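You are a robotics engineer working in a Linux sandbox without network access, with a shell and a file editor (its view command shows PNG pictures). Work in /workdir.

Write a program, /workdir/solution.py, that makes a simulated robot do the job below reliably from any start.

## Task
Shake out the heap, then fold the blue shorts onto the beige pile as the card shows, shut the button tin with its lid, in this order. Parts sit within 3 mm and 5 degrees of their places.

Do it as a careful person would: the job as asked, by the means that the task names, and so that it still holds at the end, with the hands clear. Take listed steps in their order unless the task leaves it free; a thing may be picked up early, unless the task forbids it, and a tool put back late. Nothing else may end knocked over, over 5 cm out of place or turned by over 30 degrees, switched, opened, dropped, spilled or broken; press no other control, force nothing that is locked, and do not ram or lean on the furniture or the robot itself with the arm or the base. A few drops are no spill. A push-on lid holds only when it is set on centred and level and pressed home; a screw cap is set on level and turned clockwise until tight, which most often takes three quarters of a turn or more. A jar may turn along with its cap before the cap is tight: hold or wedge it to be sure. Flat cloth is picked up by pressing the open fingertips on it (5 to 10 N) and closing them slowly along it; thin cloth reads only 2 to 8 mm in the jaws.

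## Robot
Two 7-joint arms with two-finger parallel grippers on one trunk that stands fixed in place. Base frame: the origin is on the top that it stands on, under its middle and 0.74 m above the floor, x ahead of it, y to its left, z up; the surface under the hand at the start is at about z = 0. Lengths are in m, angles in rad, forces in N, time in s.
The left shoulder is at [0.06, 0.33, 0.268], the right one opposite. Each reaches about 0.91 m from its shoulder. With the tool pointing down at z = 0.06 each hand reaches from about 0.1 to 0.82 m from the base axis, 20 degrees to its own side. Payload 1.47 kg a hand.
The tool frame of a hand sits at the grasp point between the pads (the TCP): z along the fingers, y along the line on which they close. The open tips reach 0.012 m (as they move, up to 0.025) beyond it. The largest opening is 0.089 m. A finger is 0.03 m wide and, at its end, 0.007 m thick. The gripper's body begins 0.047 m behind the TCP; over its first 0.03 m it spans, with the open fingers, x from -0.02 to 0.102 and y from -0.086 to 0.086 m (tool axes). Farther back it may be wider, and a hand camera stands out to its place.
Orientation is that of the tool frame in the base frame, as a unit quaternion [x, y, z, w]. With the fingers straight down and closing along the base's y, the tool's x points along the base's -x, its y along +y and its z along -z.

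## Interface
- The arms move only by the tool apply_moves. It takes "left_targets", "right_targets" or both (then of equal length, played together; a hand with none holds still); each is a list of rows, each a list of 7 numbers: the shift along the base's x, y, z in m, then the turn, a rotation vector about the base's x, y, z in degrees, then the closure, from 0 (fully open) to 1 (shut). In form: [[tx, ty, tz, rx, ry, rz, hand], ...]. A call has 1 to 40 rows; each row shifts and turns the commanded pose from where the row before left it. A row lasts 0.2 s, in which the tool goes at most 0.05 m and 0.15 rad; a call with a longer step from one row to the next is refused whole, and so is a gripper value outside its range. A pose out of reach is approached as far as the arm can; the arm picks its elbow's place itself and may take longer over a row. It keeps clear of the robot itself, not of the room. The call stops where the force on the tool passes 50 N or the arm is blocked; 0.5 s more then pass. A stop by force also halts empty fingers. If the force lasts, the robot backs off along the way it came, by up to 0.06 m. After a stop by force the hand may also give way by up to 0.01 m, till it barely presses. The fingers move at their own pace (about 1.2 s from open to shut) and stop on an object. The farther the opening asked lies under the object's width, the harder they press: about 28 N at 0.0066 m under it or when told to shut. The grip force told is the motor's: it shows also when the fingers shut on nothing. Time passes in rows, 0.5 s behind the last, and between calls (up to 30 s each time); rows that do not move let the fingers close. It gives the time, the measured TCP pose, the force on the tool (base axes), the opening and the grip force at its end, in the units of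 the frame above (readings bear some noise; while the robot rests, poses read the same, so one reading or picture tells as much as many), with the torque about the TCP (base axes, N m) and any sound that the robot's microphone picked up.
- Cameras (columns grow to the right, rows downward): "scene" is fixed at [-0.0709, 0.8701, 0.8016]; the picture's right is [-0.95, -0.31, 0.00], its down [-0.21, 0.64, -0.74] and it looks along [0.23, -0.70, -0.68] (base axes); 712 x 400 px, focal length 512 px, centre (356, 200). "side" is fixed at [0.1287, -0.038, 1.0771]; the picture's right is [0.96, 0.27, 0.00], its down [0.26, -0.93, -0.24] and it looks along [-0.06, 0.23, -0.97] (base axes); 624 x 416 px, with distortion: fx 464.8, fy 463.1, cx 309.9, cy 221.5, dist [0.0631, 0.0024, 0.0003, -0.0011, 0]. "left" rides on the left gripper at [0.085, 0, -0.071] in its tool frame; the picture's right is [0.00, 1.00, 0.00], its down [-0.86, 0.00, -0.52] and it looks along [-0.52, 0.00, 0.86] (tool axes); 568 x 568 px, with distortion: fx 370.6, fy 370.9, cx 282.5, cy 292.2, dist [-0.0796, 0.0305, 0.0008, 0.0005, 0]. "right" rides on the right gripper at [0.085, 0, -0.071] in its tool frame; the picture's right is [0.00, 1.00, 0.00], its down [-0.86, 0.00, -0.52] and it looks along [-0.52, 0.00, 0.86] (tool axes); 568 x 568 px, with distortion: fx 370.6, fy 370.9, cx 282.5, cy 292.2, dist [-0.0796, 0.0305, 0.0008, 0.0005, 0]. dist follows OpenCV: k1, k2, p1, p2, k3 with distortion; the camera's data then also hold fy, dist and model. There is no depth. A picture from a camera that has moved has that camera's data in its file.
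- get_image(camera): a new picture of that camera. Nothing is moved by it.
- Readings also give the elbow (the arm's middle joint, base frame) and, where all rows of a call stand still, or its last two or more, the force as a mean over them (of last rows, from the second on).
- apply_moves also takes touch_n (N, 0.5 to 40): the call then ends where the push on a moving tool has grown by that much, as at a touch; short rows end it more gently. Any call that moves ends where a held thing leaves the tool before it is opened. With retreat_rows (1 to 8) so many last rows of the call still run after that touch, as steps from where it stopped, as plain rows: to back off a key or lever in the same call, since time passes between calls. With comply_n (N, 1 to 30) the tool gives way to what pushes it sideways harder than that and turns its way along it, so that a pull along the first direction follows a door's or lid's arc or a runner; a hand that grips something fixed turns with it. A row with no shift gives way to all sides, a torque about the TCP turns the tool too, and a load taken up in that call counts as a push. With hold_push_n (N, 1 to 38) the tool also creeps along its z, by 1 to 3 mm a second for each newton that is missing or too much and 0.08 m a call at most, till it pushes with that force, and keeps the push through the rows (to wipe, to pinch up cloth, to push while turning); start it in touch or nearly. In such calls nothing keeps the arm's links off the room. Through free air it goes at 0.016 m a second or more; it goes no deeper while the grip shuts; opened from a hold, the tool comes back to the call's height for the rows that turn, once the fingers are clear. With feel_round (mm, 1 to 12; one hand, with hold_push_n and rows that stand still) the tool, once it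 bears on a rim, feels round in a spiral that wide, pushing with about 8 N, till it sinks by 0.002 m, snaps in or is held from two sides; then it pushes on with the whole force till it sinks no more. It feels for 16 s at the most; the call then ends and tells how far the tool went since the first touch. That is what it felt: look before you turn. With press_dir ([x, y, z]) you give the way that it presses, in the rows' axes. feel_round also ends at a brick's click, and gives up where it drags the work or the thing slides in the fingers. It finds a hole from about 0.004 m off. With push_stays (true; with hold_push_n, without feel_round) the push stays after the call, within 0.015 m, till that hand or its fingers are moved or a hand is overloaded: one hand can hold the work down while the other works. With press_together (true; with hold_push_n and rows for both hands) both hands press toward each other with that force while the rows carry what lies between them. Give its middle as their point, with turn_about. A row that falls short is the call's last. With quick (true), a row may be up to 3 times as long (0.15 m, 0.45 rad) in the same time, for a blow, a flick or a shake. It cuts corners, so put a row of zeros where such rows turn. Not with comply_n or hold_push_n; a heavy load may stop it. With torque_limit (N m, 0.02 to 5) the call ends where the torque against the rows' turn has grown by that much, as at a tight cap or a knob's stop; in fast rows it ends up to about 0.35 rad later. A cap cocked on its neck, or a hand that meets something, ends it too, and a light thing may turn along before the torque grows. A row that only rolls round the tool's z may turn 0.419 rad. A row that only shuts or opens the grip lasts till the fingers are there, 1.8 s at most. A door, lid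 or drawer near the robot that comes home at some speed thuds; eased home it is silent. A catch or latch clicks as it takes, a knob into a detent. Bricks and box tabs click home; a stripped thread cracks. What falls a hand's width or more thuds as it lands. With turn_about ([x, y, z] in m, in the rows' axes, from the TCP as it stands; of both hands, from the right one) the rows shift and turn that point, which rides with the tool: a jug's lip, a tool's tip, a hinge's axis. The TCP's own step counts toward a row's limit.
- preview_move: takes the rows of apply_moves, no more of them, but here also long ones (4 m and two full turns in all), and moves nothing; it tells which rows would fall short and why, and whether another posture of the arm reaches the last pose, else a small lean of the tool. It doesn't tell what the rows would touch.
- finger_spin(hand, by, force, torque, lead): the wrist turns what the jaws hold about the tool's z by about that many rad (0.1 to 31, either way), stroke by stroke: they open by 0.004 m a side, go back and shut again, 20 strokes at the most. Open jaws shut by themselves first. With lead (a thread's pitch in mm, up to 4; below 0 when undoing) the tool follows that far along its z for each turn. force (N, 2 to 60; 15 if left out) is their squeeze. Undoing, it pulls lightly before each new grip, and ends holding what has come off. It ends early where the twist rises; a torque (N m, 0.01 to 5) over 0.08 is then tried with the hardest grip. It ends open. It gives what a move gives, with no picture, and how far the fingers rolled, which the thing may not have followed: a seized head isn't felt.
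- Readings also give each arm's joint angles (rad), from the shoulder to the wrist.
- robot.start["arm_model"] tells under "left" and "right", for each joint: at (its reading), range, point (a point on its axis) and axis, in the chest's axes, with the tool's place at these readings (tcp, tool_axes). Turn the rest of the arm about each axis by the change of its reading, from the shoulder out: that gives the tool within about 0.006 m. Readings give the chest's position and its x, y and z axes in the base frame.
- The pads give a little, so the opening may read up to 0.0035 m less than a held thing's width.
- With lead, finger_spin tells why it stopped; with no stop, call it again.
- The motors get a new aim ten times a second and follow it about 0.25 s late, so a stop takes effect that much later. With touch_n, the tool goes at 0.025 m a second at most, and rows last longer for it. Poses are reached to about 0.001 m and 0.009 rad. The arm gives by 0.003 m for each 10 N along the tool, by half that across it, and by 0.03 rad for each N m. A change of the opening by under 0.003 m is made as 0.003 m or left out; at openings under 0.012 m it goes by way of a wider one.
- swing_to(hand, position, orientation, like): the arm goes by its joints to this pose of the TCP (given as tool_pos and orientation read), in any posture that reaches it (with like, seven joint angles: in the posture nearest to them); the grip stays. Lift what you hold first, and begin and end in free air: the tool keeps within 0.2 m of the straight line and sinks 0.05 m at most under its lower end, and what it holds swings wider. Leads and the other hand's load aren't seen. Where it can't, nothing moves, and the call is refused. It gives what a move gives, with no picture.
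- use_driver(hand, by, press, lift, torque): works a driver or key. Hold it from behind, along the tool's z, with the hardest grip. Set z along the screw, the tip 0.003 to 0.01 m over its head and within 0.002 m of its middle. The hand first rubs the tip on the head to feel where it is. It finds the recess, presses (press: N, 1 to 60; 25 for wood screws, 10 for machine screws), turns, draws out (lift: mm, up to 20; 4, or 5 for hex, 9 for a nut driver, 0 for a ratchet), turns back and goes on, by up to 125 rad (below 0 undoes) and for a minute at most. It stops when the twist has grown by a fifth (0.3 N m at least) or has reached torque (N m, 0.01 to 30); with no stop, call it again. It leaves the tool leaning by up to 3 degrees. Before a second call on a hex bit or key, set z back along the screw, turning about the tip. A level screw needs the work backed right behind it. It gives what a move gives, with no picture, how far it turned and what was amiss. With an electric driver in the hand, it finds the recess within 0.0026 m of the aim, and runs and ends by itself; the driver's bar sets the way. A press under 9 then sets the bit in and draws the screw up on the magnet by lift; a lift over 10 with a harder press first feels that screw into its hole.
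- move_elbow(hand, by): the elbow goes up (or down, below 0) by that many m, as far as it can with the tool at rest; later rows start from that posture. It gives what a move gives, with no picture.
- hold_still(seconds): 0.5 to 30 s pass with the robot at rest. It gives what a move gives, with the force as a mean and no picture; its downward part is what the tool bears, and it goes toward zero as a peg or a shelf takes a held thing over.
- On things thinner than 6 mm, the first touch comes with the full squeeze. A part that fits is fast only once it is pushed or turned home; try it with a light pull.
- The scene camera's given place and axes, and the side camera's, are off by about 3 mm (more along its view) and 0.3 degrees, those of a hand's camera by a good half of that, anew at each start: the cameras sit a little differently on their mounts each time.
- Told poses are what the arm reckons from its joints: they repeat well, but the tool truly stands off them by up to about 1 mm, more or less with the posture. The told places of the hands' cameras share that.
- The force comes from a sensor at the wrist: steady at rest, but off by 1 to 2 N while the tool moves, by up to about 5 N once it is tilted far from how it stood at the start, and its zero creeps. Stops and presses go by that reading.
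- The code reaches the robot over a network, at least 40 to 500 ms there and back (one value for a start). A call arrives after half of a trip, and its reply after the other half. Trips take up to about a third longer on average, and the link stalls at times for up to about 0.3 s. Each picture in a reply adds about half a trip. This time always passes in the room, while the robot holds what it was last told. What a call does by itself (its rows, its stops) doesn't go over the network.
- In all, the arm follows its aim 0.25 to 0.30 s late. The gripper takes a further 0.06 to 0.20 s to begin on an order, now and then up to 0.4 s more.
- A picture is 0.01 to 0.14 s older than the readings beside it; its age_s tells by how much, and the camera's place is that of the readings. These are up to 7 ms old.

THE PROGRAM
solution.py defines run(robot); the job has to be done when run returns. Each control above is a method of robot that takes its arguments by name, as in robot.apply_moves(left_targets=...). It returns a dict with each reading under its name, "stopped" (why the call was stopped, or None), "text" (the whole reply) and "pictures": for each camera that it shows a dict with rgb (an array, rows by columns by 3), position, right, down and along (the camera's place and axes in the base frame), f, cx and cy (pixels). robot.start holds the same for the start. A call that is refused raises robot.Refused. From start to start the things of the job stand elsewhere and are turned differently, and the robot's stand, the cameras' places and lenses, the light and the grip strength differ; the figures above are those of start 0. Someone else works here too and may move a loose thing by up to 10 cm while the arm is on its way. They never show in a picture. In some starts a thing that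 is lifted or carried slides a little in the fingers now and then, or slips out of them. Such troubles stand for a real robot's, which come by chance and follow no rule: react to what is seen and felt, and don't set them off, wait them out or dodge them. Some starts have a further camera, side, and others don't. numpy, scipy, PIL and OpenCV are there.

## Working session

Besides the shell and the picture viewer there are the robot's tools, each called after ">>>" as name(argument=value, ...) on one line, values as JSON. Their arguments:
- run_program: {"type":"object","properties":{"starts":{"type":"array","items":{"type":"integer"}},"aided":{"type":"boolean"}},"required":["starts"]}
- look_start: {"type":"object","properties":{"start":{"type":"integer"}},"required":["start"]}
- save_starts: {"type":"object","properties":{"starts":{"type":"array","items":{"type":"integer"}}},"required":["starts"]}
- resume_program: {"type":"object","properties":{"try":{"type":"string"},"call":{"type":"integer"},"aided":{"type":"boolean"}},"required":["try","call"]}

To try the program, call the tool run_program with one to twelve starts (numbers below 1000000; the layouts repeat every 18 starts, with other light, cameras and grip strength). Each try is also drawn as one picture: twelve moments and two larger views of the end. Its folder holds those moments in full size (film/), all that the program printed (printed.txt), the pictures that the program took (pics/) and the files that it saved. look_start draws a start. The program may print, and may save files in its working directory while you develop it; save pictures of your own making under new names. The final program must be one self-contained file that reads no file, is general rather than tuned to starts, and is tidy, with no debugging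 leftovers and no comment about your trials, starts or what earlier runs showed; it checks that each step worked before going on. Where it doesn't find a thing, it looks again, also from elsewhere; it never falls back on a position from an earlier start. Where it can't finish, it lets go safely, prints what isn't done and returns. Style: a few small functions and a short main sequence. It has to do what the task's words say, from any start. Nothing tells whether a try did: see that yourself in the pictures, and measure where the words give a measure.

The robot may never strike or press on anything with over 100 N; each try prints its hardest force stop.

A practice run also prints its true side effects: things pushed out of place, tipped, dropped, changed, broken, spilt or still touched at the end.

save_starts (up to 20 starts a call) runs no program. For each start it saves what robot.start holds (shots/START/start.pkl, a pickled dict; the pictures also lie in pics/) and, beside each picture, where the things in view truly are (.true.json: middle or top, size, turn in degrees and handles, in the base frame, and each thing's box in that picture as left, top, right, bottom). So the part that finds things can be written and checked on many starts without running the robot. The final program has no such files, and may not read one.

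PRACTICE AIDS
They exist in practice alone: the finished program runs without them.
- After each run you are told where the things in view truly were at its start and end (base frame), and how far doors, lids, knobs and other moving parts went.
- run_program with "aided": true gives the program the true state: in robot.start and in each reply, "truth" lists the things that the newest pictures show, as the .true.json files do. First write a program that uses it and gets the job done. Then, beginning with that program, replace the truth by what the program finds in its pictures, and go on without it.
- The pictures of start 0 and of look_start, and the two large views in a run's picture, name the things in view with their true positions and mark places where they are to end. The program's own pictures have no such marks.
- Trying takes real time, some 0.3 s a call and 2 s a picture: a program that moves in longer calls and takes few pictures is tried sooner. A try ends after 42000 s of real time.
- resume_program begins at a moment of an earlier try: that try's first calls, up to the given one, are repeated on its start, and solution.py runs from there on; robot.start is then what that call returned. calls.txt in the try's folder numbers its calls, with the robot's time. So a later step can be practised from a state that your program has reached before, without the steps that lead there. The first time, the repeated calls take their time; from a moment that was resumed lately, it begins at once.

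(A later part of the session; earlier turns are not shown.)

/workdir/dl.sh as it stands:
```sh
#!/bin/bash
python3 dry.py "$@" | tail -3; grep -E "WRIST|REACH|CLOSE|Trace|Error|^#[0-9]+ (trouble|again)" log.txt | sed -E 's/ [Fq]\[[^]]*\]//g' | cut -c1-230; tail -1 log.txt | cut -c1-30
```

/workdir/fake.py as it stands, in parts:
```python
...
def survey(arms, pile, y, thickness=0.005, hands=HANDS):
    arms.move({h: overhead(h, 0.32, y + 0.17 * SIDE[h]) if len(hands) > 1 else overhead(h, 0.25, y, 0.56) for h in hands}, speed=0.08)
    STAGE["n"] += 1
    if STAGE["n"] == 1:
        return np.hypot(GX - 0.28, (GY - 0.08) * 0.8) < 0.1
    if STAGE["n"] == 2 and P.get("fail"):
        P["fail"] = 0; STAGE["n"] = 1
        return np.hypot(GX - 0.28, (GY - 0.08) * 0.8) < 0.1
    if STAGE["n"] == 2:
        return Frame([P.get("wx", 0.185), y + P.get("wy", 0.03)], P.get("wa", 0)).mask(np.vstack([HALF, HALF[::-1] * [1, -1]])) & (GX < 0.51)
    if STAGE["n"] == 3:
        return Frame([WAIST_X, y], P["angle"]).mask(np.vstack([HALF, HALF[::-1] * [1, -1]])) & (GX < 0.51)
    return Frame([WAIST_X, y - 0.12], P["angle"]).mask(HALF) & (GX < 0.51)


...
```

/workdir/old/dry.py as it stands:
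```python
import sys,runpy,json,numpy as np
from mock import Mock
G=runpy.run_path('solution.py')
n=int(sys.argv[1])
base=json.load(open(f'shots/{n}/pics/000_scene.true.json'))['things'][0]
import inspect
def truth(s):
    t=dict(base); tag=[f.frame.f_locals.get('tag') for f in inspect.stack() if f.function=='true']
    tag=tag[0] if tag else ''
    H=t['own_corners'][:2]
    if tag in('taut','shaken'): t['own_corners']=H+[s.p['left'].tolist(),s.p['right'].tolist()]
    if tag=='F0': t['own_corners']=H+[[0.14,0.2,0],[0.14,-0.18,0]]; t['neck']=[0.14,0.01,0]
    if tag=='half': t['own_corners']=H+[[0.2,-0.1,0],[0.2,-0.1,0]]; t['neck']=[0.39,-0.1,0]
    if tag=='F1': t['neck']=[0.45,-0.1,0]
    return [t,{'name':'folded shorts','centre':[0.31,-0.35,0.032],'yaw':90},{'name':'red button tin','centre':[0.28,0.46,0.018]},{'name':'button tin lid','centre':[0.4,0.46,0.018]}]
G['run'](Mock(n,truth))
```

```bash
cd /workdir && sed -n 420,840p solution.py
```

```text
def take_heap(arms, pile):
    """Pinch the shorts at a tip of their outline; tells which hand has them."""
    for h in HANDS:
        arms.swing(h, **overhead(h, 0.32, 0.03 + 0.17 * SIDE[h]))
    cloth = survey(arms, pile, 0.03, 0.02)
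    points = GRID[cloth & (GX > 0.15) & (GX < TABLE_EDGE - 0.02)]
    middle = points.mean(0)
    tip = points[np.argmax(np.linalg.norm(points - middle, axis=1))]
    inward = unit(points[np.linalg.norm(points - tip, axis=1) < 0.07].mean(0) - tip)
    spot = tip + 0.025 * inward
    hand = "left" if spot[1] > 0 else "right"
    if np.linalg.norm(spot - SHOULDER[hand][:2]) < 0.22:
        hand = OTHER[hand]
    arms.move({OTHER[hand]: overhead(OTHER[hand], 0.36, 0.42 * -SIDE[hand])}, speed=0.08)
    pinch(arms, pile, {hand: Grip(spot, (bearing(inward) + 90) % 180 - 90, 0.055)}, thickness=0.02)
    arms.carry([hand], {hand: dict(up=0.12)})
    return hand


def views(arms, hand, turns):
    pics = []
    for turn in turns:
        if pics:
            arms.move({hand: viewpoint(hand, turn)}, speed=0.08)
        pics.append(arms.picture(hand))
    return pics


def find_lowest(arms, holder, length, yaw):
    """Shake the shorts by one hand, calm them on the table and find their lowest tip above it."""
    free = OTHER[holder]
    level = dict(at=[*HANG_AT, HANG_TOP], yaw=yaw * SIDE[holder], lean=50 * unit(HANG_AT - SHOULDER[holder][:2]))
    arms.carry([holder], {holder: level, free: viewpoint(free), "speed": 0.07}, *shake([holder], 2))
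    empties = views(arms, free, VIEW_TURNS)[::-1]
    arms.carry([holder], {holder: dict(z=length - 0.1), "speed": 0.08}, {"rows": 2}, {holder: dict(z=length + 0.08), "speed": 0.03})
    for _ in range(14):
        bottom = lower_edge(arms.picture(free), empties[0])[abs(np.linalg.norm(GRID - arms.tcp(free)[:2], axis=2) - 0.22) < CELL].min()
        if 0.045 < bottom < 0.1:
            return lowest_tip(views(arms, free, VIEW_TURNS[::-1]), empties)
        step = 0.6 * (0.072 - np.clip(bottom, -0.02, 0.15))
        arms.carry([holder], {holder: dict(z=np.clip(arms.tcp(holder)[2] + step, 0.25, HANG_TOP)), "speed": 0.03})
    raise Trouble("the hanging shorts are not seen")


def take_lowest(arms, holder, length):
    """Grip the lowest tip with the free hand; tells how far it hung below the other."""
    free = OTHER[holder]
    for yaw in (60, 0, 110, 30):
        tip = find_lowest(arms, holder, length, yaw)
        length = arms.tcp(holder)[2] - tip[2]

        def jaws(back, z):
            return {**sideways(free, tip, back, z, 90, 68), "gap": 0.07}

        arms.carry([holder], {holder: dict(z=length + 0.155), free: jaws(0.14, 0.14), "speed": 0.03}, {free: jaws(0.008, 0.135)},
                   {free: jaws(0.008, 0.174), "speed": 0.025})
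        arms.carry([holder], {free: dict(gap=0.0)})
        if arms.holds(free):
            return np.linalg.norm(arms.tcp(holder) - arms.tcp(free))
        arms.move({free: dict(gap=FULL)}, {free: viewpoint(free)})
    raise Trouble("the lowest tip was missed")


def hand_over(arms, giver, length):
    """Bring the lower hand up, and open the other once it is below."""
    taker, apart = OTHER[giver], max(0.22, 0.5 * length)

    def pair(z_giver, z_taker):
        return {h: dict(at=[HANG_AT[0], HANG_AT[1] + SIDE[h] * apart / 2, z], yaw=90 * SIDE[h], lean=[0, -35 * SIDE[h]])
                for h, z in ((giver, z_giver), (taker, z_taker))}

    arms.carry([taker], pair(0.5, 0.5), pair(0.35, 0.35 + 0.6 * length), {giver: dict(gap=FULL)},
               {giver: sideways(giver, HANG_AT, 0.26, 0.3)}, speed=0.07)
    return taker


def centre_line(pile):
    """Where the middle of the open shorts is to lie, so that their right side seam comes well onto the pile."""
    return np.clip(pile.at(0.25, 0)[1] + 0.455, -0.06, -0.015)


def lay_open(arms, y, length):
    """Shake the shorts by both hands, swing their lower edge in and draw them out on the table."""

    def pair(x, z, **more):
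        return {**{h: dict(at=[x, y + SIDE[h] * 0.43 * length, z], yaw=90 * SIDE[h], lean=[0, 0]) for h in HANDS}, **more}

    arms.carry(HANDS, pair(0.33, 0.62, speed=0.07), *shake(HANDS, 3))
    arms.carry(HANDS, pair(0.18, 0.535, rows=4), pair(0.18, 0.495), pair(0.19, 0.455), pair(0.22, 0.42),
               pair(0.38, 0.29), pair(0.54, 0.15), pair(0.595, 0.07), speed=0.05)


def open_shorts(cloth):
    """Frame of the shorts if they lie open."""
    points = GRID[cloth]
    right, left = (points[np.argmax(points @ [-1, 0.75 * side])] for side in (-1, 1))
    shorts = Frame((left + right) / 2, bearing(left - right) - 90)
    fit = overlap(cloth, shorts, np.vstack([HALF, HALF[::-1] * [1, -1]]), 0.26)
    return shorts if fit > 0.85 and abs(shorts.angle) < 25 else None


def shake_out(arms, pile, holder):
    """Go from lowest tip to lowest tip until the hands have both outer hem corners and the shorts come to lie open."""
    length, ready = 0.56, False
    for _ in range(12):
        length = take_lowest(arms, holder, length)
        if not (ready and length > 0.6):
            holder, length, ready = hand_over(arms, holder, length), 0.68, True
            continue
        lay_open(arms, centre_line(pile), length)
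        arms.carry(["right"], {"left": dict(gap=FULL)}, {"left": dict(up=0.2), "speed": 0.07})
        cloth = survey(arms, pile, centre_line(pile), hands=["left"])
        shorts = open_shorts(cloth)
        if shorts:
            return shorts
        arms.carry(["right"], {"left": sideways("left", HANG_AT, 0.26, 0.3), "right": dict(at=[0.5, -0.22, 0.3])}, speed=0.07)
        holder, length, ready = "right", 0.68, False
    raise Trouble("the shorts do not come open")


def draw_in(arms, pile, shorts):
    """Press the open shorts at the waist and slide them in, square, until most of the legs lie on the table."""
    beside = shorts.local(pile.at(0.05, BOARD[:, 1].max() + 0.03))[1]
    spots = {"left": (0.04, 0.125), "right": (0.04, np.clip(beside, -0.09, -0.05))}

    def tips(hand, frame, z):
        return tips_at(hand, frame.at(*spots[hand]), z, frame.angle + 70 * SIDE[hand], gap=0.02)

    for h in HANDS:
        arms.move({h: dict(gap=FULL)})
        arms.swing(h, **tips(h, shorts, 0.15))
        arms.move({h: tips(h, shorts, 0.008)})
        arms.move({h: {}, "rows": 4}, hold_push_n=6, push_stays=True)
    target = Frame([WAIST_X, np.clip(shorts.origin[1], *np.maximum(centre_line(pile) + [-0.01, 0.01], -0.04))], -3)
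    arms.move({h: tips(h, target, arms.tcp(h)[2] - TIPS) for h in HANDS}, speed=0.012, hold_push_n=6)
    arms.move({h: dict(up=0.08) for h in HANDS})


def take_seam(arms, pile, shorts, cloth, downs):
    """Pinch and lift the right side seam; a hand that loses it looks again and takes a little more. Tells where and how much."""
    spots, extra, empty = {}, {}, HANDS
    for more in (0.0, 0.01, 0.02, 0.03):
        for h in empty:
            if more:
                arms.move({h: overhead(h, *spots[h], 0.32)}, speed=0.08)
                cloth = cloth_map([arms.picture(h)], pile)
            spots[h] = shorts.at(downs[h], edge_at(shorts.local(GRID[cloth]), downs[h], -1) + SEAM_NIP[h] + more / 2)
            extra[h] = more
        pinch(arms, pile, {h: Grip(spots[h], shorts.angle, 0.04 + more) for h in empty})
        arms.move({h: dict(up=0.06) for h in empty})
        empty = [h for h in HANDS if not arms.holds(h)]
        if not empty:
            return {h: shorts.local(spots[h]) for h in HANDS}, extra
    raise Trouble("the side seam does not stay in the fingers")


def lay_leg(arms, shorts, starts, ends):
    """Carry the taut seam over, swung out so that the hem falls beyond the table's edge, and brush it down."""
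    taut = np.linalg.norm(ends["left"] - ends["right"]) - 0.005
    swing = np.clip(TABLE_EDGE - 0.018 - shorts.at(*ends["right"])[0], 0, 0.06)

    def swept(share, rise, out):
        tips = {h: np.array([*((1 - share) * starts[h] + share * ends[h] + [out * swing, 0]),
                             (PILE_TOP + 0.012) * (1 - share) + 0.035 * share + rise * SWEEP_RISE[h]]) for h in HANDS}
        tips["right"][0] = tips["left"][0] + np.sqrt(taut ** 2 - ((tips["right"] - tips["left"])[1:] ** 2).sum())
        leans = {"left": [-10 * share, -20 * min(1, 2 - 2 * share)], "right": [0, 0]}
        return {h: tips_at(h, shorts.at(*tips[h][:2]), tips[h][2], shorts.angle, leans[h]) for h in HANDS}

    def brush(ahead, out, z, lean):
        places = {"left": ends["left"] + [0, out], "right": ends["right"] + [ahead * swing, out]}
        return {h: tips_at(h, shorts.at(*places[h]), z + 0.02 * np.radians(lean), shorts.angle, [0, lean]) for h in HANDS}

    arms.carry(HANDS, *[swept(*stage) for stage in SWEEP], speed=0.04)
    arms.move({h: dict(gap=0.025) for h in HANDS})
    arms.move(*[brush(*stage) for stage in STROKE], speed=0.012)
    arms.move({h: dict(up=0.08) for h in HANDS})


def fold_legs(arms, pile):
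    """Lay the right half on the left one by its side seam."""
    cloth = survey(arms, pile, centre_line(pile))
    shorts = open_shorts(cloth)
    if not shorts:
        raise Trouble("the shorts do not lie open")
    far = shorts.local(pile.at(PILE_BOX[1, 0], 0.22))[0]
    downs = {"left": 0.025, "right": min(far - 0.018, 0.335)}
    starts, extra = take_seam(arms, pile, shorts, cloth, downs)
    local = shorts.local(GRID[cloth])
    ends = {h: np.array([down, edge_at(local, down, 1) - 0.042 - 1.2 * extra[h]]) for h, down in downs.items()}
    lay_leg(arms, shorts, starts, ends)


def doubled_shorts(cloth):
    """Frame of the doubled shorts, with the origin at the waist end of their fold."""
    points = GRID[cloth]
    corner = points[np.argmax(points @ [-1, -1])]
    rough = Frame(corner, 0).local(points)
    downs = np.arange(0.04, 0.23, 0.02)
    slope, offset = np.polyfit(downs, [edge_at(rough, down, -1) for down in downs], 1)
    shorts = Frame(corner + [0, offset], np.degrees(np.arctan(slope)))
    local = shorts.local(points)
    shorts = Frame(shorts.at(np.percentile(local[(local[:, 1] > 0.02) & (local[:, 1] < 0.17), 0], 1), 0), shorts.angle)
    fit = overlap(cloth, shorts, HALF, 0.3)
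    if fit < 0.75:
        raise Trouble("the legs do not lie on each other")
    return shorts


def try_hip(arms, seam):
    """Lift the left hand's pinch and look under it; if the lower leg stays lying, lay the upper one back a little."""
    arms.move({"left": dict(up=0.05)}, {"left": dict(at=arms.tcp("left")[:2] - 0.022 * seam.axes[1])})
    pic = arms.picture("left")
    under = seam.mask(np.array([[-0.015, -0.012], [0.015, -0.012], [0.015, -0.03], [-0.015, -0.03]]))
    if sample(pic, blue(pic, -0.05), plane(0.003))[under].mean() > 0.5:
        arms.move({"left": dict(up=-0.035)}, {"left": dict(gap=FOLD_GAP)})


def take_fold_line(arms, pile):
    """Pinch both ends of the fold line, the left one where the lower leg shows beside the upper."""
    cloth = survey(arms, pile, centre_line(pile) + 0.12)
    shorts = doubled_shorts(cloth)
    local = shorts.local(GRID[cloth])
    hip, crotch, along = FOLD_LINE["left"], FOLD_LINE["right"], np.arange(-0.04, 0.05, 0.01)
    slope, seam = np.polyfit(along, [edge_at(local, hip + d, 1) for d in along], 1)
    yaw = shorts.angle + np.degrees(np.arctan(slope)) + 90
    grips = {"left": Grip(shorts.at(hip, seam - 0.016), yaw, FOLD_GAP, -25 * heading(yaw)),
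             "right": Grip(shorts.at(crotch, edge_at(local, crotch - 0.025, -1) + 0.016), shorts.angle - 90, FOLD_GAP)}
    empty = HANDS
    for _ in range(4):
        pinch(arms, pile, {h: grips[h] for h in empty}, thickness=0.01, force=8)
        if "left" in empty:
            try_hip(arms, Frame(shorts.at(hip, seam), yaw - 90))
        empty = [h for h in HANDS if not arms.holds(h)]
        if not empty:
            return shorts, {h: shorts.local(g.at) - [g.gap / 2 - 0.005, 0] for h, g in grips.items()}
        arms.move({h: dict(gap=FOLD_GAP) for h in empty}, {h: dict(up=0.06) for h in empty})
    raise Trouble("the fold line does not stay in the fingers")


def fold_onto_pile(arms, pile, shorts, spots):
    """Lift the doubled shorts by their fold line and draw them out on the pile, waistband on top."""

    def pair(frame, back, z, lean=0.0, wider=0.0, **more):
        return {**{h: tips_at(h, frame.at(spots[h][0] - back, spots[h][1] + wider * (h == "left")), z, frame.angle + 90 * SIDE[h],
                              -lean * frame.axes[0]) for h in HANDS}, **more}

    arms.carry(HANDS, pair(shorts, 0.02, 0.18), pair(shorts, 0.05, 0.38))
    before = arms.tcp("left")
    arms.carry(HANDS, pair(shorts, 0.05, 0.38, wider=0.04), touch_n=3)
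    spots["left"][1] += (arms.tcp("left") - before)[:2] @ shorts.axes[1] - 0.006
    target, reach = Frame(pile.at(0.012, 0), pile.angle + 2), np.mean([spot[0] for spot in spots.values()])

    def over(down, height, **more):
        return pair(target, reach - down, PILE_TOP + height, 30, **more)

    arms.carry(HANDS, pair(shorts, 0.05, 0.38), *shake(HANDS, 2, 0.06), over(0.1, reach + 0.08, speed=0.05), {"rows": 2})
    arms.carry(HANDS, over(-0.015, reach + 0.03, rows=5), {"rows": 2}, over(0.03, reach - 0.035), over(reach - 0.04, 0.07, speed=0.03),
               over(reach, 0.028, speed=0.02), speed=0.05)
    arms.move({h: dict(gap=0.05) for h in HANDS}, over(reach + 0.005, 0.045, speed=0.02), over(reach + 0.03, 0.16))


def pat_flat(arms, pile):
    """Press the folded shorts down along their folds and seams, leaning the hand where they lie close to its arm."""
    arms.swing("right", **tips_at("right", pile.at(*PATS[0]), 0.2, 0, gap=0.04))
    for spot in PATS:
        arm = pile.at(*spot) - SHOULDER["right"][:2]
        lean = 240 * min(np.linalg.norm(arm) - 0.245, 0) * unit(arm)
        over, on = (tips_at("right", pile.at(*spot), PILE_TOP + z, bearing(arm), lean) for z in (0.06, 0.014))
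        if any(arms.move({"right": dict(z=over["at"][2])}, {"right": over}, {}, {"right": on}) for _ in range(2)):
            arms.move({"right": {}, "rows": 4}, hold_push_n=13)
    arms.move({"right": dict(up=0.05)}, {"right": tips_at("right", pile.at(0.2, 0.1), 0.2, 0)})


def check_fold(arms, pile):
    """Look whether the shorts cover the pile to its edges and stick out nowhere."""
    view = overhead("right", *pile.at(0.15, 0.15), 0.55)
    if not arms.move({"right": view, "left": overhead("left", 0.36, 0.15)}, speed=0.08):
        arms.swing("right", **view)
    pic = arms.picture("right")
    cloth = largest(ndimage.binary_opening(sample(pic, blue(pic, -0.05), plane(PILE_TOP + 0.01)) > 0.5, iterations=2))
    local = pile.local(GRID[cloth]) if cloth.any() else np.zeros((1, 2))
    off = np.array([local.min(0), local.max(0)]) - PILE_BOX
    fit = overlap(cloth, pile, FOLDED, 1)
    if max(abs(off).max(), abs(off[1] - off[0]).max()) > 0.022 or fit < 0.85:
        raise Trouble("the shorts do not lie neatly on the pile")


def regain(arms, pile):
    """Get the shorts into one hand, from wherever they are; tells which."""
    holders = [h for h in HANDS if arms.holds(h)]
    if len(holders) == 2:
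        return hand_over(arms, min(HANDS, key=lambda h: arms.tcp(h)[2]), 0.2)
    arms.move({h: dict(gap=FULL) for h in HANDS if h not in holders}, {h: dict(z=max(arms.tcp(h)[2], 0.25)) for h in HANDS})
    return holders[0] if holders else take_heap(arms, pile)


def fold_shorts(arms):
    pile = arms.pile = arms.pile or locate_pile(arms)
    draw_in(arms, pile, shake_out(arms, pile, regain(arms, pile)))
    fold_legs(arms, pile)
    pile = arms.pile = locate_pile(arms)
    fold_onto_pile(arms, pile, *take_fold_line(arms, pile))
    check_fold(arms, pile)
    pat_flat(arms, pile)
    check_fold(arms, pile)


# ---------------------------------------------------------------- tin

def look_for(arms, disc, spot, height, yaw, reach):
    """Look down with the left hand, the spot a little ahead of what the fingers may hold."""
    goal = dict(at=[*(spot - 0.07 * heading(yaw)), height - 0.105], yaw=yaw, lean=31 * heading(yaw))
    arms.move({"left": goal}, speed=0.07)
    return find_disc(arms.picture("left"), disc, spot, reach)


def locate_disc(arms, disc):
    """Middle of a round thing, from two opposite views, in which the camera's errors cancel."""
    for x, y, yaw in ((0.30, 0.40, 70), (0.30, 0.54, -70), (0.36, 0.47, 0)):
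        spot = look_for(arms, disc, np.array([x, y]), 0.42, yaw, 0.2)
        if spot is not None:
            first, second = (look_for(arms, disc, spot, 0.25, yaw, 0.05) for yaw in (-80, 100))
            if first is not None and second is not None and np.linalg.norm(first - second) < 0.015:
                return (first + second) / 2
    raise Trouble(f"the {disc.name} is not seen")


def lower_on(arms, spot, end):
    """Set the upright left hand truly over a spot and lower it until it touches; tells how high it is then."""
    arms.move({"left": dict(z=max(arms.tcp("left")[2], 0.075))}, {"left": dict(at=[*spot, 0.075], yaw=LID_YAW, lean=[0, 0])})
    arms.move({"left": dict(z=0.069)}, {"rows": 2})
    arms.move({"left": dict(at=arms.state["left"][:2] + spot - arms.tcp("left")[:2])}, {"rows": 2})
    arms.move({"left": dict(z=end)}, touch_n=3)
    return arms.tcp("left")[2]


def feel_top(arms, spot):
    arms.move({"left": dict(z=max(arms.tcp("left")[2], 0.09))}, {"left": dict(gap=0.02)})
    return lower_on(arms, spot, 0.03) - TIPS


def take_lid(arms, lid):
    """Grip the lid by its side; tells how far its middle lies from the hand's."""
    top = feel_top(arms, lid)
    if not 0.012 < top < 0.031:
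        raise Trouble("the lid is not where it was seen")
    arms.move({"left": dict(up=0.015)})
    arms.move({"left": dict(gap=0.075)}, {"left": dict(z=top + 0.008)}, {"left": dict(gap=0.0)})
    if abs(arms.width("left") - 2 * LID.radius) > 0.004:
        arms.move({"left": dict(gap=0.075)})
        raise Trouble("the lid is not in the fingers")
    return (lid - arms.tcp("left")[:2]) @ heading(LID_YAW) * heading(LID_YAW)


def set_lid(arms, spot):
    """Lower the lid over the tin, and a little to each side while it bears on the rim; true if it goes over."""
    for nudge in np.array([[0, 0], [1, 0], [-1, 0], [0, 1], [0, -1]]) * 0.0015:
        above = lower_on(arms, spot + nudge, 0.04) - SHUT.top - 0.0085
        if above < 0.0023:
            return above > -0.0023 and arms.holds("left")
    return False


def shut_tin(arms):
    let_go(arms)
    arms.swing("left", **overhead("left", 0.32, 0.42, 0.42))
    tin, lid = locate_disc(arms, TIN), locate_disc(arms, LID)
    seated = set_lid(arms, tin - take_lid(arms, lid))
    if not seated:
        lower_on(arms, lid, 0.022)
    arms.move({"left": dict(gap=0.075)})
    if not seated:
        raise Trouble("the lid does not go over the tin")
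    feel_top(arms, tin)
    arms.move({"left": {}, "rows": 5}, hold_push_n=25)
    top = arms.tcp("left")[2] - TIPS
    arms.move({"left": dict(z=0.12)})
    if abs(top - SHUT.top) > 0.004 or look_for(arms, SHUT, tin, 0.3, LID_YAW, 0.008) is None:
        raise Trouble("the lid does not sit on the tin")


# ---------------------------------------------------------------- job

def let_go(arms):
    """Set down on the free middle of the table whatever the hands hold, and lift them clear."""
    for h in HANDS:
        if arms.holds(h):
            arms.move({h: dict(z=max(arms.tcp(h)[2], 0.2))}, {h: dict(at=[0.33, 0.12 + 0.13 * SIDE[h], 0.2], lean=[0, 0])},
                      {h: dict(z=0.07)})
            arms.move({h: dict(z=0.025)}, touch_n=3)
        arms.move({h: dict(gap=FULL)}, {h: dict(z=max(arms.tcp(h)[2], 0.25))})


def attempt(arms, step, times, until):
    """Do a step, and again where its checks fail, while there is time; tells what is amiss in the end."""
    for _ in range(times):
        try:
            return step(arms)
        except (Trouble, arms.robot.Refused, ValueError, IndexError) as trouble:
            amiss = str(trouble)
            print(f"At {arms.now['time']:.0f} s: {amiss}.")
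        if arms.now["time"] > until:
            break
    return amiss


def run(robot):
    arms = Arms(robot)
    arms.swing("right", **overhead("right", 0.36, -0.36, 0.465))
    arms.swing("left", **overhead("left", 0.32, 0.2))
    for step, job, until in ((fold_shorts, "fold the shorts onto the pile", 900), (shut_tin, "shut the tin", 1400)):
        amiss = attempt(arms, step, 12, until)
        let_go(arms)
        if amiss:
            print(f"Not done: {job} ({amiss}).")
```

```bash
cd /workdir && cat dry.py; cat strip.py; cat mk.py
```

```text
import sys,numpy as np
from mock import Mock
src=open('main.py').read()+open('dev.py').read()+"VARIANTS={}\n"+open('fake.py').read()+"REAL=False\n"
G={}; exec(src,G)
yp=float(sys.argv[1]); ang=float(sys.argv[2])
G['find_pile']=lambda pic: G['Frame'](np.array([0.31,yp])-G['Frame']([0,0],ang).at(0.131,0.158),ang)
G['P'].update(eval(sys.argv[3]) if len(sys.argv)>3 else {})
G['run'](Mock(0))
"""main.py -> solution.py without the development notes"""
import re
s=open('main.py').read()
s=s.replace('''def note(*args, **more):
    pass


''','')
s=s.replace('''        tip = note("tip", arms=arms, holder=holder, tip=tip) or tip\n''','').replace('np.array(tip), back','tip, back')
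a=s.index('    good = fit > 0.85'); b=s.index('    return shorts if good else None\n')
s=s[:a]+'    return shorts if fit > 0.85 and abs(shorts.angle) < 25 else None\n'+s[b+len('    return shorts if good else None\n'):]
s=re.sub(r'^ *note\(.*\)\n','',s,flags=re.M)
assert 'note' not in s
open('solution.py','w').write(s)
import sys,pickle
"""mk.py '{start: {...}}' : builds solution.py = main + dev + variants"""
V=eval(sys.argv[1]) if len(sys.argv)>1 else {}
keys={round(pickle.load(open(f'shots/{n}/start.pkl','rb'))['right_tool_pos'][2],4):v for n,v in V.items()}
assert len(keys)==len(V)
open('solution.py','w').write(open('main.py').read()+open('dev.py').read()+f'VARIANTS = {keys!r}\n'+(sys.argv[2] if len(sys.argv)>2 else ''))
```

```bash
cd /workdir && grep -n "^P\b\|^P =" dev.py | head; sed -i 's/P\["angle"\]/-3/g' fake.py && ./dl.sh -0.27 -4 "{}"; ./dl.sh -0.37 7 "{}"; python3 strip.py && python3 -m py_compile solution.py && md5sum solution.py && cp solution.py old/sol038.py
```

```text
6:P = {}
finished
  #64 t106.7 r4 | l [0.133,-0.196,0.044] w3.0 | r [0.435,-0.289,0.074] w3.0 WRIST left 0.30 at [ 0.13 -0.19  0.11]
  #69 t116.9 r4 | l [0.155,0.124,0.059] w3.0 | r [0.456,0.188,0.059] w3.0 WRIST left 0.32 at [ 0.13 -0.17  0.12]
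  #159 t240.6 r8 | r [0.325,-0
finished
  #64 t106.5 r4 | l [0.133,-0.238,0.044] w3.0 | r [0.424,-0.329,0.074] w3.0 WRIST left 0.34 at [ 0.13 -0.23  0.11] CLOSE -0.001 ('wrist','base')
  #65 t110.0 r4 | l [0.133,-0.238,0.044] w3.0 | r [0.424,-0.329,0.074] w3.0 CLOSE -0.001 ('wrist','base')
  #159 t240.8 r8 | r [0.325,-0
d7a724944d0e63280dc94d59618fb19e  solution.py
```

>>> run_program(starts=[100,101,102,103,104,105,106,107,108,109,110,111], aided=false)

```text
start 100: the program ran to its end; ended at 323 s after 163 calls; force stops 0; side effects: none; picture: runs/038_start100/film.png
truly, at the start (base frame, m): blue shorts middle [0.277, 0.072, 0.029], its own corners (two of the hem, then the upper outer ends) [[0.23, 0.101, 0.001], [0.251, 0.007, 0.001], [0.265, -0.029, 0.036], [0.233, 0.074, 0.003]], the middle of its top edge [0.295, -0.014, 0.042], 20% lying open; red button tin middle [0.292, 0.499, 0.018], turned 74.0 degrees; button tin lid middle [0.428, 0.5, 0.016], turned 100.0 degrees; red band t-shirt middle [0.023, 0.573, 0.037], its own corners (two of the hem, then the upper outer ends) [[-0.036, 0.547, 0.001], [0.015, 0.594, 0.001], [0.129, 0.561, 0.006], [0.049, 0.532, 0.001]], the middle of its top edge [0.035, 0.559, 0.076], 16% lying open
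truly, at the end (base frame, m): blue shorts middle [0.331, -0.391, 0.049], its own corners (two of the hem, then the upper outer ends) [[0.262, -0.264, 0.041], [0.245, -0.233, 0.056], [0.182, -0.337, 0.033], [0.2, -0.338, 0.068]], the middle of its top edge [0.191, -0.517, 0.05], 31% lying open; red button tin middle [0.294, 0.499, 0.018], turned 75.0 degrees; button tin lid middle [0.294, 0.498, 0.032], turned 100.0 degrees; lid mat middle [0.428, 0.5, 0.004], turned 100.0 degrees; red band t-shirt middle [0.023, 0.573, 0.037], its own corners (two of the hem, then the upper outer ends) [[-0.036, 0.547, 0.001], [0.015, 0.594, 0.001], [0.129, 0.561, 0.006], [0.049, 0.532, 0.001]], the middle of its top edge [0.035, 0.559, 0.076], 16% lying open; folded shorts middle [0.323, -0.374, 0.032], turned 93.0 degrees; folded shorts middle [0.315, -0.369, 0.016], turned 91.0 degrees; linen board middle [0.314, -0.371, 0.004], turned 92.0 degrees

start 101: the program ran to its end; ended at 303 s after 188 calls; force stops 0; side effects: none; picture: runs/038_start101/film.png
truly, at the start (base frame, m): blue shorts middle [0.285, 0.035, 0.031], its own corners (two of the hem, then the upper outer ends) [[0.333, 0.023, 0.001], [0.321, 0.154, 0.002], [0.218, 0.158, 0.006], [0.196, 0.008, 0.004]], the middle of its top edge [0.26, 0.102, 0.001], 18% lying open; red button tin middle [0.293, 0.498, 0.018], turned 107.0 degrees; button tin lid middle [0.411, 0.481, 0.016], turned 86.0 degrees; red band t-shirt middle [0.023, 0.573, 0.037], its own corners (two of the hem, then the upper outer ends) [[-0.036, 0.547, 0.001], [0.015, 0.594, 0.001], [0.129, 0.561, 0.006], [0.049, 0.532, 0.001]], the middle of its top edge [0.035, 0.559, 0.076], 16% lying open
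truly, at the end (base frame, m): blue shorts middle [0.32, -0.335, 0.049], its own corners (two of the hem, then the upper outer ends) [[0.226, -0.235, 0.042], [0.235, -0.175, 0.041], [0.161, -0.301, 0.047], [0.188, -0.315, 0.062]], the middle of its top edge [0.205, -0.487, 0.044], 31% lying open; red button tin middle [0.296, 0.499, 0.018], turned 107.0 degrees; button tin lid middle [0.296, 0.499, 0.032], turned 86.0 degrees; lid mat middle [0.411, 0.481, 0.004], turned 86.0 degrees; red band t-shirt middle [0.023, 0.573, 0.037], its own corners (two of the hem, then the upper outer ends) [[-0.036, 0.547, 0.001], [0.015, 0.594, 0.001], [0.129, 0.561, 0.006], [0.049, 0.532, 0.001]], the middle of its top edge [0.035, 0.559, 0.076], 16% lying open; folded shorts middle [0.31, -0.319, 0.032], turned 98.0 degrees; folded shorts middle [0.302, -0.314, 0.016], turned 96.0 degrees; linen board middle [0.302, -0.317, 0.004], turned 97.0 degrees

start 102: the program ran to its end; ended at 314 s after 172 calls; force stops 0; side effects: none; picture: runs/038_start102/film.png
truly, at the start (base frame, m): blue shorts middle [0.283, 0.048, 0.029], its own corners (two of the hem, then the upper outer ends) [[0.33, 0.018, 0.001], [0.31, 0.113, 0.001], [0.295, 0.149, 0.036], [0.327, 0.046, 0.003]], the middle of its top edge [0.266, 0.133, 0.042], 20% lying open; red button tin middle [0.263, 0.492, 0.018], turned 114.0 degrees; button tin lid middle [0.378, 0.444, 0.016], turned 90.0 degrees; red band t-shirt middle [0.023, 0.573, 0.037], its own corners (two of the hem, then the upper outer ends) [[-0.036, 0.547, 0.001], [0.015, 0.594, 0.001], [0.129, 0.561, 0.006], [0.049, 0.532, 0.001]], the middle of its top edge [0.035, 0.559, 0.076], 16% lying open
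truly, at the end (base frame, m): blue shorts middle [0.321, -0.334, 0.049], its own corners (two of the hem, then the upper outer ends) [[0.27, -0.213, 0.041], [0.288, -0.164, 0.042], [0.186, -0.244, 0.05], [0.189, -0.281, 0.058]], the middle of its top edge [0.16, -0.432, 0.042], 32% lying open; red button tin middle [0.264, 0.492, 0.018], turned 113.0 degrees; button tin lid middle [0.264, 0.491, 0.032], turned 88.0 degrees; lid mat middle [0.378, 0.444, 0.004], turned 90.0 degrees; red band t-shirt middle [0.023, 0.573, 0.037], its own corners (two of the hem, then the upper outer ends) [[-0.036, 0.547, 0.001], [0.015, 0.594, 0.001], [0.129, 0.561, 0.006], [0.049, 0.532, 0.001]], the middle of its top edge [0.035, 0.559, 0.076], 16% lying open; folded shorts middle [0.307, -0.318, 0.032], turned 83.0 degrees; folded shorts middle [0.3, -0.311, 0.016], turned 81.0 degrees; linen board middle [0.299, -0.314, 0.004], turned 82.0 degrees

start 103: the program ran to its end; ended at 362 s after 172 calls; force stops 0; side effects: none; picture: runs/038_start103/film.png
truly, at the start (base frame, m): blue shorts middle [0.275, 0.085, 0.031], its own corners (two of the hem, then the upper outer ends) [[0.227, 0.096, 0.001], [0.239, -0.034, 0.002], [0.342, -0.038, 0.006], [0.364, 0.112, 0.004]], the middle of its top edge [0.3, 0.018, 0.001], 18% lying open; red button tin middle [0.265, 0.492, 0.018], turned 96.0 degrees; button tin lid middle [0.402, 0.45, 0.016], turned 64.0 degrees; red band t-shirt middle [0.023, 0.573, 0.037], its own corners (two of the hem, then the upper outer ends) [[-0.036, 0.547, 0.001], [0.015, 0.594, 0.001], [0.129, 0.561, 0.006], [0.049, 0.532, 0.001]], the middle of its top edge [0.035, 0.559, 0.076], 16% lying open; folded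 shorts middle [0.314, -0.268, 0.032], turned 88.0 degrees; folded shorts middle [0.308, -0.263, 0.016], turned 85.0 degrees; linen board middle [0.309, -0.266, 0.004], turned 86.0 degrees
truly, at the end (base frame, m): blue shorts middle [0.329, -0.29, 0.05], its own corners (two of the hem, then the upper outer ends) [[0.264, -0.111, 0.043], [0.269, -0.168, 0.042], [0.207, -0.219, 0.06], [0.189, -0.228, 0.049]], the middle of its top edge [0.172, -0.392, 0.054], 30% lying open; red button tin middle [0.266, 0.493, 0.018], turned 96.0 degrees; button tin lid middle [0.266, 0.493, 0.032], turned 64.0 degrees; red band t-shirt middle [0.023, 0.573, 0.037], its own corners (two of the hem, then the upper outer ends) [[-0.036, 0.547, 0.001], [0.015, 0.594, 0.001], [0.129, 0.561, 0.006], [0.049, 0.532, 0.001]], the middle of its top edge [0.035, 0.559, 0.076], 16% lying open; lid mat middle [0.402, 0.45, 0.004], turned 64.0 degrees; folded shorts middle [0.318, -0.268, 0.032], turned 88.0 degrees; folded shorts middle [0.31, -0.263, 0.016], turned 85.0 degrees; linen board middle [0.309, -0.266, 0.004], turned 86.0 degrees

start 104: the program ran to its end; ended at 300 s after 172 calls; force stops 0; side effects: none; picture: runs/038_start104/film.png
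truly, at the start (base frame, m): blue shorts middle [0.283, 0.048, 0.029], its own corners (two of the hem, then the upper outer ends) [[0.33, 0.018, 0.001], [0.31, 0.113, 0.001], [0.295, 0.149, 0.036], [0.327, 0.046, 0.003]], the middle of its top edge [0.266, 0.133, 0.042], 20% lying open; red button tin middle [0.29, 0.437, 0.018], turned 92.0 degrees; button tin lid middle [0.417, 0.505, 0.016], turned 117.0 degrees; red band t-shirt middle [0.023, 0.573, 0.037], its own corners (two of the hem, then the upper outer ends) [[-0.036, 0.547, 0.001], [0.015, 0.594, 0.001], [0.129, 0.561, 0.006], [0.049, 0.532, 0.001]], the middle of its top edge [0.035, 0.559, 0.076], 16% lying open
truly, at the end (base frame, m): blue shorts middle [0.322, -0.33, 0.049], its own corners (two of the hem, then the upper outer ends) [[0.266, -0.203, 0.042], [0.288, -0.14, 0.024], [0.175, -0.253, 0.046], [0.202, -0.274, 0.064]], the middle of its top edge [0.168, -0.449, 0.045], 32% lying open; red button tin middle [0.29, 0.436, 0.018], turned 92.0 degrees; button tin lid middle [0.29, 0.435, 0.032], turned 116.0 degrees; lid mat middle [0.417, 0.506, 0.004], turned 117.0 degrees; red band t-shirt middle [0.023, 0.573, 0.037], its own corners (two of the hem, then the upper outer ends) [[-0.036, 0.547, 0.001], [0.015, 0.594, 0.001], [0.129, 0.561, 0.006], [0.049, 0.532, 0.001]], the middle of its top edge [0.035, 0.559, 0.076], 16% lying open; folded shorts middle [0.312, -0.318, 0.032], turned 84.0 degrees; folded shorts middle [0.305, -0.311, 0.016], turned 82.0 degrees; linen board middle [0.304, -0.314, 0.004], turned 83.0 degrees

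start 105: the program ran to its end; ended at 680 s after 288 calls; force stops 0; side effects: none; picture: runs/038_start105/film.png
truly, at the start (base frame, m): blue shorts middle [0.277, 0.072, 0.029], its own corners (two of the hem, then the upper outer ends) [[0.23, 0.101, 0.001], [0.251, 0.007, 0.001], [0.265, -0.029, 0.036], [0.233, 0.074, 0.003]], the middle of its top edge [0.295, -0.014, 0.042], 20% lying open; red button tin middle [0.29, 0.439, 0.018], turned 104.0 degrees; button tin lid middle [0.404, 0.509, 0.016], turned 65.0 degrees; red band t-shirt middle [0.023, 0.573, 0.037], its own corners (two of the hem, then the upper outer ends) [[-0.036, 0.547, 0.001], [0.015, 0.594, 0.001], [0.129, 0.561, 0.006], [0.049, 0.532, 0.001]], the middle of its top edge [0.035, 0.559, 0.076], 16% lying open
truly, at the end (base frame, m): blue shorts middle [0.337, -0.386, 0.049], its own corners (two of the hem, then the upper outer ends) [[0.273, -0.196, 0.041], [0.325, -0.288, 0.042], [0.196, -0.331, 0.065], [0.188, -0.321, 0.043]], the middle of its top edge [0.177, -0.506, 0.045], 32% lying open; red button tin middle [0.29, 0.438, 0.018], turned 105.0 degrees; button tin lid middle [0.29, 0.437, 0.032], turned 64.0 degrees; lid mat middle [0.404, 0.509, 0.004], turned 65.0 degrees; red band t-shirt middle [0.023, 0.573, 0.037], its own corners (two of the hem, then the upper outer ends) [[-0.036, 0.547, 0.001], [0.015, 0.594, 0.001], [0.129, 0.561, 0.006], [0.049, 0.532, 0.001]], the middle of its top edge [0.035, 0.559, 0.076], 16% lying open; folded shorts middle [0.328, -0.362, 0.032], turned 88.0 degrees; folded shorts middle [0.32, -0.355, 0.016], turned 86.0 degrees; linen board middle [0.319, -0.358, 0.004], turned 87.0 degrees
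At 212 s: the shorts do not lie neatly on the pile.

start 106: the program ran to its end; ended at 529 s after 293 calls; force stops 0; side effects: none; picture: runs/038_start106/film.png
truly, at the start (base frame, m): blue shorts middle [0.277, 0.072, 0.029], its own corners (two of the hem, then the upper outer ends) [[0.23, 0.101, 0.001], [0.251, 0.007, 0.001], [0.265, -0.029, 0.036], [0.233, 0.074, 0.003]], the middle of its top edge [0.295, -0.014, 0.042], 20% lying open; red button tin middle [0.28, 0.468, 0.018], turned 98.0 degrees; button tin lid middle [0.415, 0.505, 0.016], turned 115.0 degrees; lid mat middle [0.415, 0.505, 0.004], turned 115.0 degrees; folded shorts middle [0.313, -0.283, 0.032], turned 98.0 degrees; folded shorts middle [0.307, -0.278, 0.016], turned 95.0 degrees; linen board middle [0.308, -0.281, 0.004], turned 97.0 degrees
truly, at the end (base frame, m): blue shorts middle [0.334, -0.304, 0.05], its own corners (two of the hem, then the upper outer ends) [[0.297, -0.2, 0.041], [0.235, -0.154, 0.046], [0.181, -0.268, 0.041], [0.199, -0.264, 0.062]], the middle of its top edge [0.208, -0.444, 0.051], 30% lying open; red button tin middle [0.28, 0.468, 0.018], turned 98.0 degrees; button tin lid middle [0.281, 0.468, 0.032], turned 115.0 degrees; lid mat middle [0.415, 0.505, 0.004], turned 115.0 degrees; red band t-shirt middle [0.023, 0.573, 0.037], its own corners (two of the hem, then the upper outer ends) [[-0.036, 0.547, 0.001], [0.015, 0.594, 0.001], [0.129, 0.561, 0.006], [0.049, 0.532, 0.001]], the middle of its top edge [0.035, 0.559, 0.076], 16% lying open; folded shorts middle [0.318, -0.284, 0.032], turned 98.0 degrees; folded shorts middle [0.309, -0.279, 0.016], turned 95.0 degrees; linen board middle [0.308,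 -0.281, 0.004], turned 97.0 degrees
At 219 s: the shorts do not lie neatly on the pile.

start 107: the program ran to its end; ended at 335 s after 171 calls; force stops 0; side effects: none; picture: runs/038_start107/film.png
truly, at the start (base frame, m): blue shorts middle [0.285, 0.035, 0.031], its own corners (two of the hem, then the upper outer ends) [[0.333, 0.023, 0.001], [0.321, 0.154, 0.002], [0.218, 0.158, 0.006], [0.196, 0.008, 0.004]], the middle of its top edge [0.26, 0.102, 0.001], 18% lying open; red button tin middle [0.271, 0.456, 0.018], turned 98.0 degrees; button tin lid middle [0.37, 0.451, 0.016], turned 74.0 degrees; red band t-shirt middle [0.023, 0.573, 0.037], its own corners (two of the hem, then the upper outer ends) [[-0.036, 0.547, 0.001], [0.015, 0.594, 0.001], [0.129, 0.561, 0.006], [0.049, 0.532, 0.001]], the middle of its top edge [0.035, 0.559, 0.076], 16% lying open
truly, at the end (base frame, m): blue shorts middle [0.348, -0.342, 0.049], its own corners (two of the hem, then the upper outer ends) [[0.302, -0.199, 0.041], [0.278, -0.164, 0.04], [0.191, -0.289, 0.046], [0.209, -0.309, 0.062]], the middle of its top edge [0.204, -0.482, 0.043], 33% lying open; red button tin middle [0.272, 0.457, 0.018], turned 98.0 degrees; button tin lid middle [0.272, 0.458, 0.032], turned 74.0 degrees; lid mat middle [0.37, 0.451, 0.004], turned 74.0 degrees; red band t-shirt middle [0.023, 0.573, 0.037], its own corners (two of the hem, then the upper outer ends) [[-0.036, 0.547, 0.001], [0.015, 0.594, 0.001], [0.129, 0.561, 0.006], [0.049, 0.532, 0.001]], the middle of its top edge [0.035, 0.559, 0.076], 16% lying open; folded shorts middle [0.335, -0.325, 0.032], turned 90.0 degrees; folded shorts middle [0.327, -0.319, 0.016], turned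 88.0 degrees; linen board middle [0.326, -0.321, 0.004], turned 89.0 degrees

start 108: the program ran to its end; ended at 288 s after 167 calls; force stops 0; side effects: none; picture: runs/038_start108/film.png
truly, at the start (base frame, m): blue shorts middle [0.283, 0.048, 0.029], its own corners (two of the hem, then the upper outer ends) [[0.33, 0.018, 0.001], [0.31, 0.113, 0.001], [0.295, 0.149, 0.036], [0.327, 0.046, 0.003]], the middle of its top edge [0.266, 0.133, 0.042], 20% lying open; red button tin middle [0.3, 0.502, 0.018], turned 54.0 degrees; button tin lid middle [0.396, 0.44, 0.016], turned 83.0 degrees; red band t-shirt middle [0.023, 0.573, 0.037], its own corners (two of the hem, then the upper outer ends) [[-0.036, 0.547, 0.001], [0.015, 0.594, 0.001], [0.129, 0.561, 0.006], [0.049, 0.532, 0.001]], the middle of its top edge [0.035, 0.559, 0.076], 16% lying open; folded shorts middle [0.309, -0.265, 0.032], turned 86.0 degrees; folded shorts middle [0.304, -0.259, 0.016], turned 83.0 degrees; linen board middle [0.304, -0.262, 0.004], turned 85.0 degrees
truly, at the end (base frame, m): blue shorts middle [0.322, -0.291, 0.05], its own corners (two of the hem, then the upper outer ends) [[0.26, -0.167, 0.042], [0.255, -0.12, 0.054], [0.166, -0.248, 0.037], [0.205, -0.213, 0.059]], the middle of its top edge [0.174, -0.389, 0.057], 31% lying open; red button tin middle [0.301, 0.503, 0.018], turned 54.0 degrees; button tin lid middle [0.3, 0.503, 0.032], turned 84.0 degrees; lid mat middle [0.396, 0.44, 0.004], turned 83.0 degrees; red band t-shirt middle [0.023, 0.573, 0.037], its own corners (two of the hem, then the upper outer ends) [[-0.036, 0.547, 0.001], [0.015, 0.594, 0.001], [0.129, 0.561, 0.006], [0.049, 0.532, 0.001]], the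 middle of its top edge [0.035, 0.559, 0.076], 16% lying open; folded shorts middle [0.313, -0.264, 0.032], turned 86.0 degrees; folded shorts middle [0.305, -0.258, 0.016], turned 83.0 degrees; linen board middle [0.304, -0.262, 0.004], turned 85.0 degrees

start 109: the program ran to its end; ended at 943 s after 463 calls; force stops 0; side effects: none; picture: runs/038_start109/film.png
truly, at the start (base frame, m): blue shorts middle [0.283, 0.048, 0.029], its own corners (two of the hem, then the upper outer ends) [[0.33, 0.019, 0.001], [0.309, 0.113, 0.001], [0.295, 0.149, 0.036], [0.327, 0.046, 0.003]], the middle of its top edge [0.265, 0.134, 0.042], 20% lying open; red button tin middle [0.279, 0.463, 0.018], turned 74.0 degrees; button tin lid middle [0.423, 0.441, 0.016], turned 74.0 degrees; lid mat middle [0.423, 0.441, 0.004], turned 74.0 degrees
truly, at the end (base frame, m): blue shorts middle [0.32, -0.405, 0.049], its own corners (two of the hem, then the upper outer ends) [[0.248, -0.283, 0.042], [0.261, -0.255, 0.042], [0.166, -0.363, 0.043], [0.191, -0.355, 0.062]], the middle of its top edge [0.177, -0.538, 0.053], 33% lying open; red button tin middle [0.281, 0.464, 0.018], turned 74.0 degrees; button tin lid middle [0.28, 0.464, 0.032], turned 74.0 degrees; lid mat middle [0.423, 0.441, 0.004], turned 74.0 degrees; red band t-shirt middle [0.023, 0.573, 0.037], its own corners (two of the hem, then the upper outer ends) [[-0.036, 0.547, 0.001], [0.014, 0.594, 0.001], [0.128, 0.561, 0.006], [0.049, 0.532, 0.001]], the middle of its top edge [0.035, 0.559, 0.076], 16% lying open; folded shorts middle [0.31, -0.385, 0.032], turned 90.0 degrees; folded shorts middle [0.304, -0.378, 0.016], turned 88.0 degrees; linen board middle [0.304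, -0.381, 0.004], turned 89.0 degrees
At 315 s: the shorts do not lie neatly on the pile.
At 516 s: the shorts do not lie neatly on the pile.

start 110: the program ran to its end; ended at 570 s after 317 calls; force stops 0; side effects: none; picture: runs/038_start110/film.png
truly, at the start (base frame, m): blue shorts middle [0.283, 0.048, 0.029], its own corners (two of the hem, then the upper outer ends) [[0.33, 0.018, 0.001], [0.31, 0.113, 0.001], [0.295, 0.149, 0.036], [0.327, 0.046, 0.003]], the middle of its top edge [0.266, 0.133, 0.042], 20% lying open; red button tin middle [0.28, 0.472, 0.018], turned 106.0 degrees; button tin lid middle [0.429, 0.473, 0.016], turned 102.0 degrees; red band t-shirt middle [0.023, 0.573, 0.037], its own corners (two of the hem, then the upper outer ends) [[-0.036, 0.547, 0.001], [0.015, 0.594, 0.001], [0.129, 0.561, 0.006], [0.049, 0.532, 0.001]], the middle of its top edge [0.035, 0.559, 0.076], 16% lying open
truly, at the end (base frame, m): blue shorts middle [0.318, -0.341, 0.05], its own corners (two of the hem, then the upper outer ends) [[0.224, -0.249, 0.043], [0.309, -0.156, 0.016], [0.204, -0.353, 0.042], [0.217, -0.316, 0.063]], the middle of its top edge [0.262, -0.479, 0.053], 31% lying open; red button tin middle [0.279, 0.472, 0.018], turned 106.0 degrees; button tin lid middle [0.279, 0.471, 0.032], turned 104.0 degrees; red band t-shirt middle [0.023, 0.573, 0.037], its own corners (two of the hem, then the upper outer ends) [[-0.036, 0.547, 0.001], [0.015, 0.594, 0.001], [0.129, 0.561, 0.006], [0.049, 0.532, 0.001]], the middle of its top edge [0.035, 0.559, 0.076], 16% lying open; lid mat middle [0.429, 0.473, 0.004], turned 102.0 degrees; folded shorts middle [0.305, -0.33, 0.032], turned 93.0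 degrees; folded shorts middle [0.298, -0.324, 0.016], turned 90.0 degrees; linen board middle [0.299, -0.325, 0.004], turned 92.0 degrees
At 206 s: the shorts do not lie neatly on the pile.

start 111: the program ran to its end; ended at 326 s after 168 calls; force stops 0; side effects: none; picture: runs/038_start111/film.png
truly, at the start (base frame, m): blue shorts middle [0.277, 0.072, 0.029], its own corners (two of the hem, then the upper outer ends) [[0.23, 0.101, 0.001], [0.251, 0.007, 0.001], [0.265, -0.029, 0.036], [0.233, 0.074, 0.003]], the middle of its top edge [0.295, -0.014, 0.042], 20% lying open; red button tin middle [0.289, 0.449, 0.018], turned 63.0 degrees; button tin lid middle [0.411, 0.467, 0.016], turned 61.0 degrees; red band t-shirt middle [0.023, 0.573, 0.037], its own corners (two of the hem, then the upper outer ends) [[-0.036, 0.547, 0.001], [0.015, 0.594, 0.001], [0.129, 0.561, 0.006], [0.049, 0.532, 0.001]], the middle of its top edge [0.035, 0.559, 0.076], 16% lying open
truly, at the end (base frame, m): blue shorts middle [0.34, -0.326, 0.05], its own corners (two of the hem, then the upper outer ends) [[0.278, -0.204, 0.041], [0.268, -0.156, 0.052], [0.19, -0.266, 0.047], [0.211, -0.277, 0.063]], the middle of its top edge [0.198, -0.462, 0.045], 31% lying open; red button tin middle [0.29, 0.449, 0.018], turned 64.0 degrees; button tin lid middle [0.29, 0.45, 0.032], turned 62.0 degrees; lid mat middle [0.411, 0.467, 0.004], turned 61.0 degrees; red band t-shirt middle [0.023, 0.573, 0.037], its own corners (two of the hem, then the upper outer ends) [[-0.036, 0.547, 0.001], [0.015, 0.594, 0.001], [0.129, 0.561, 0.006], [0.049, 0.532, 0.001]], the middle of its top edge [0.035, 0.559, 0.076], 16% lying open; folded shorts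 middle [0.327, -0.312, 0.032], turned 90.0 degrees; folded shorts middle [0.319, -0.306, 0.016], turned 88.0 degrees; linen board middle [0.318, -0.308, 0.004], turned 89.0 degrees
```

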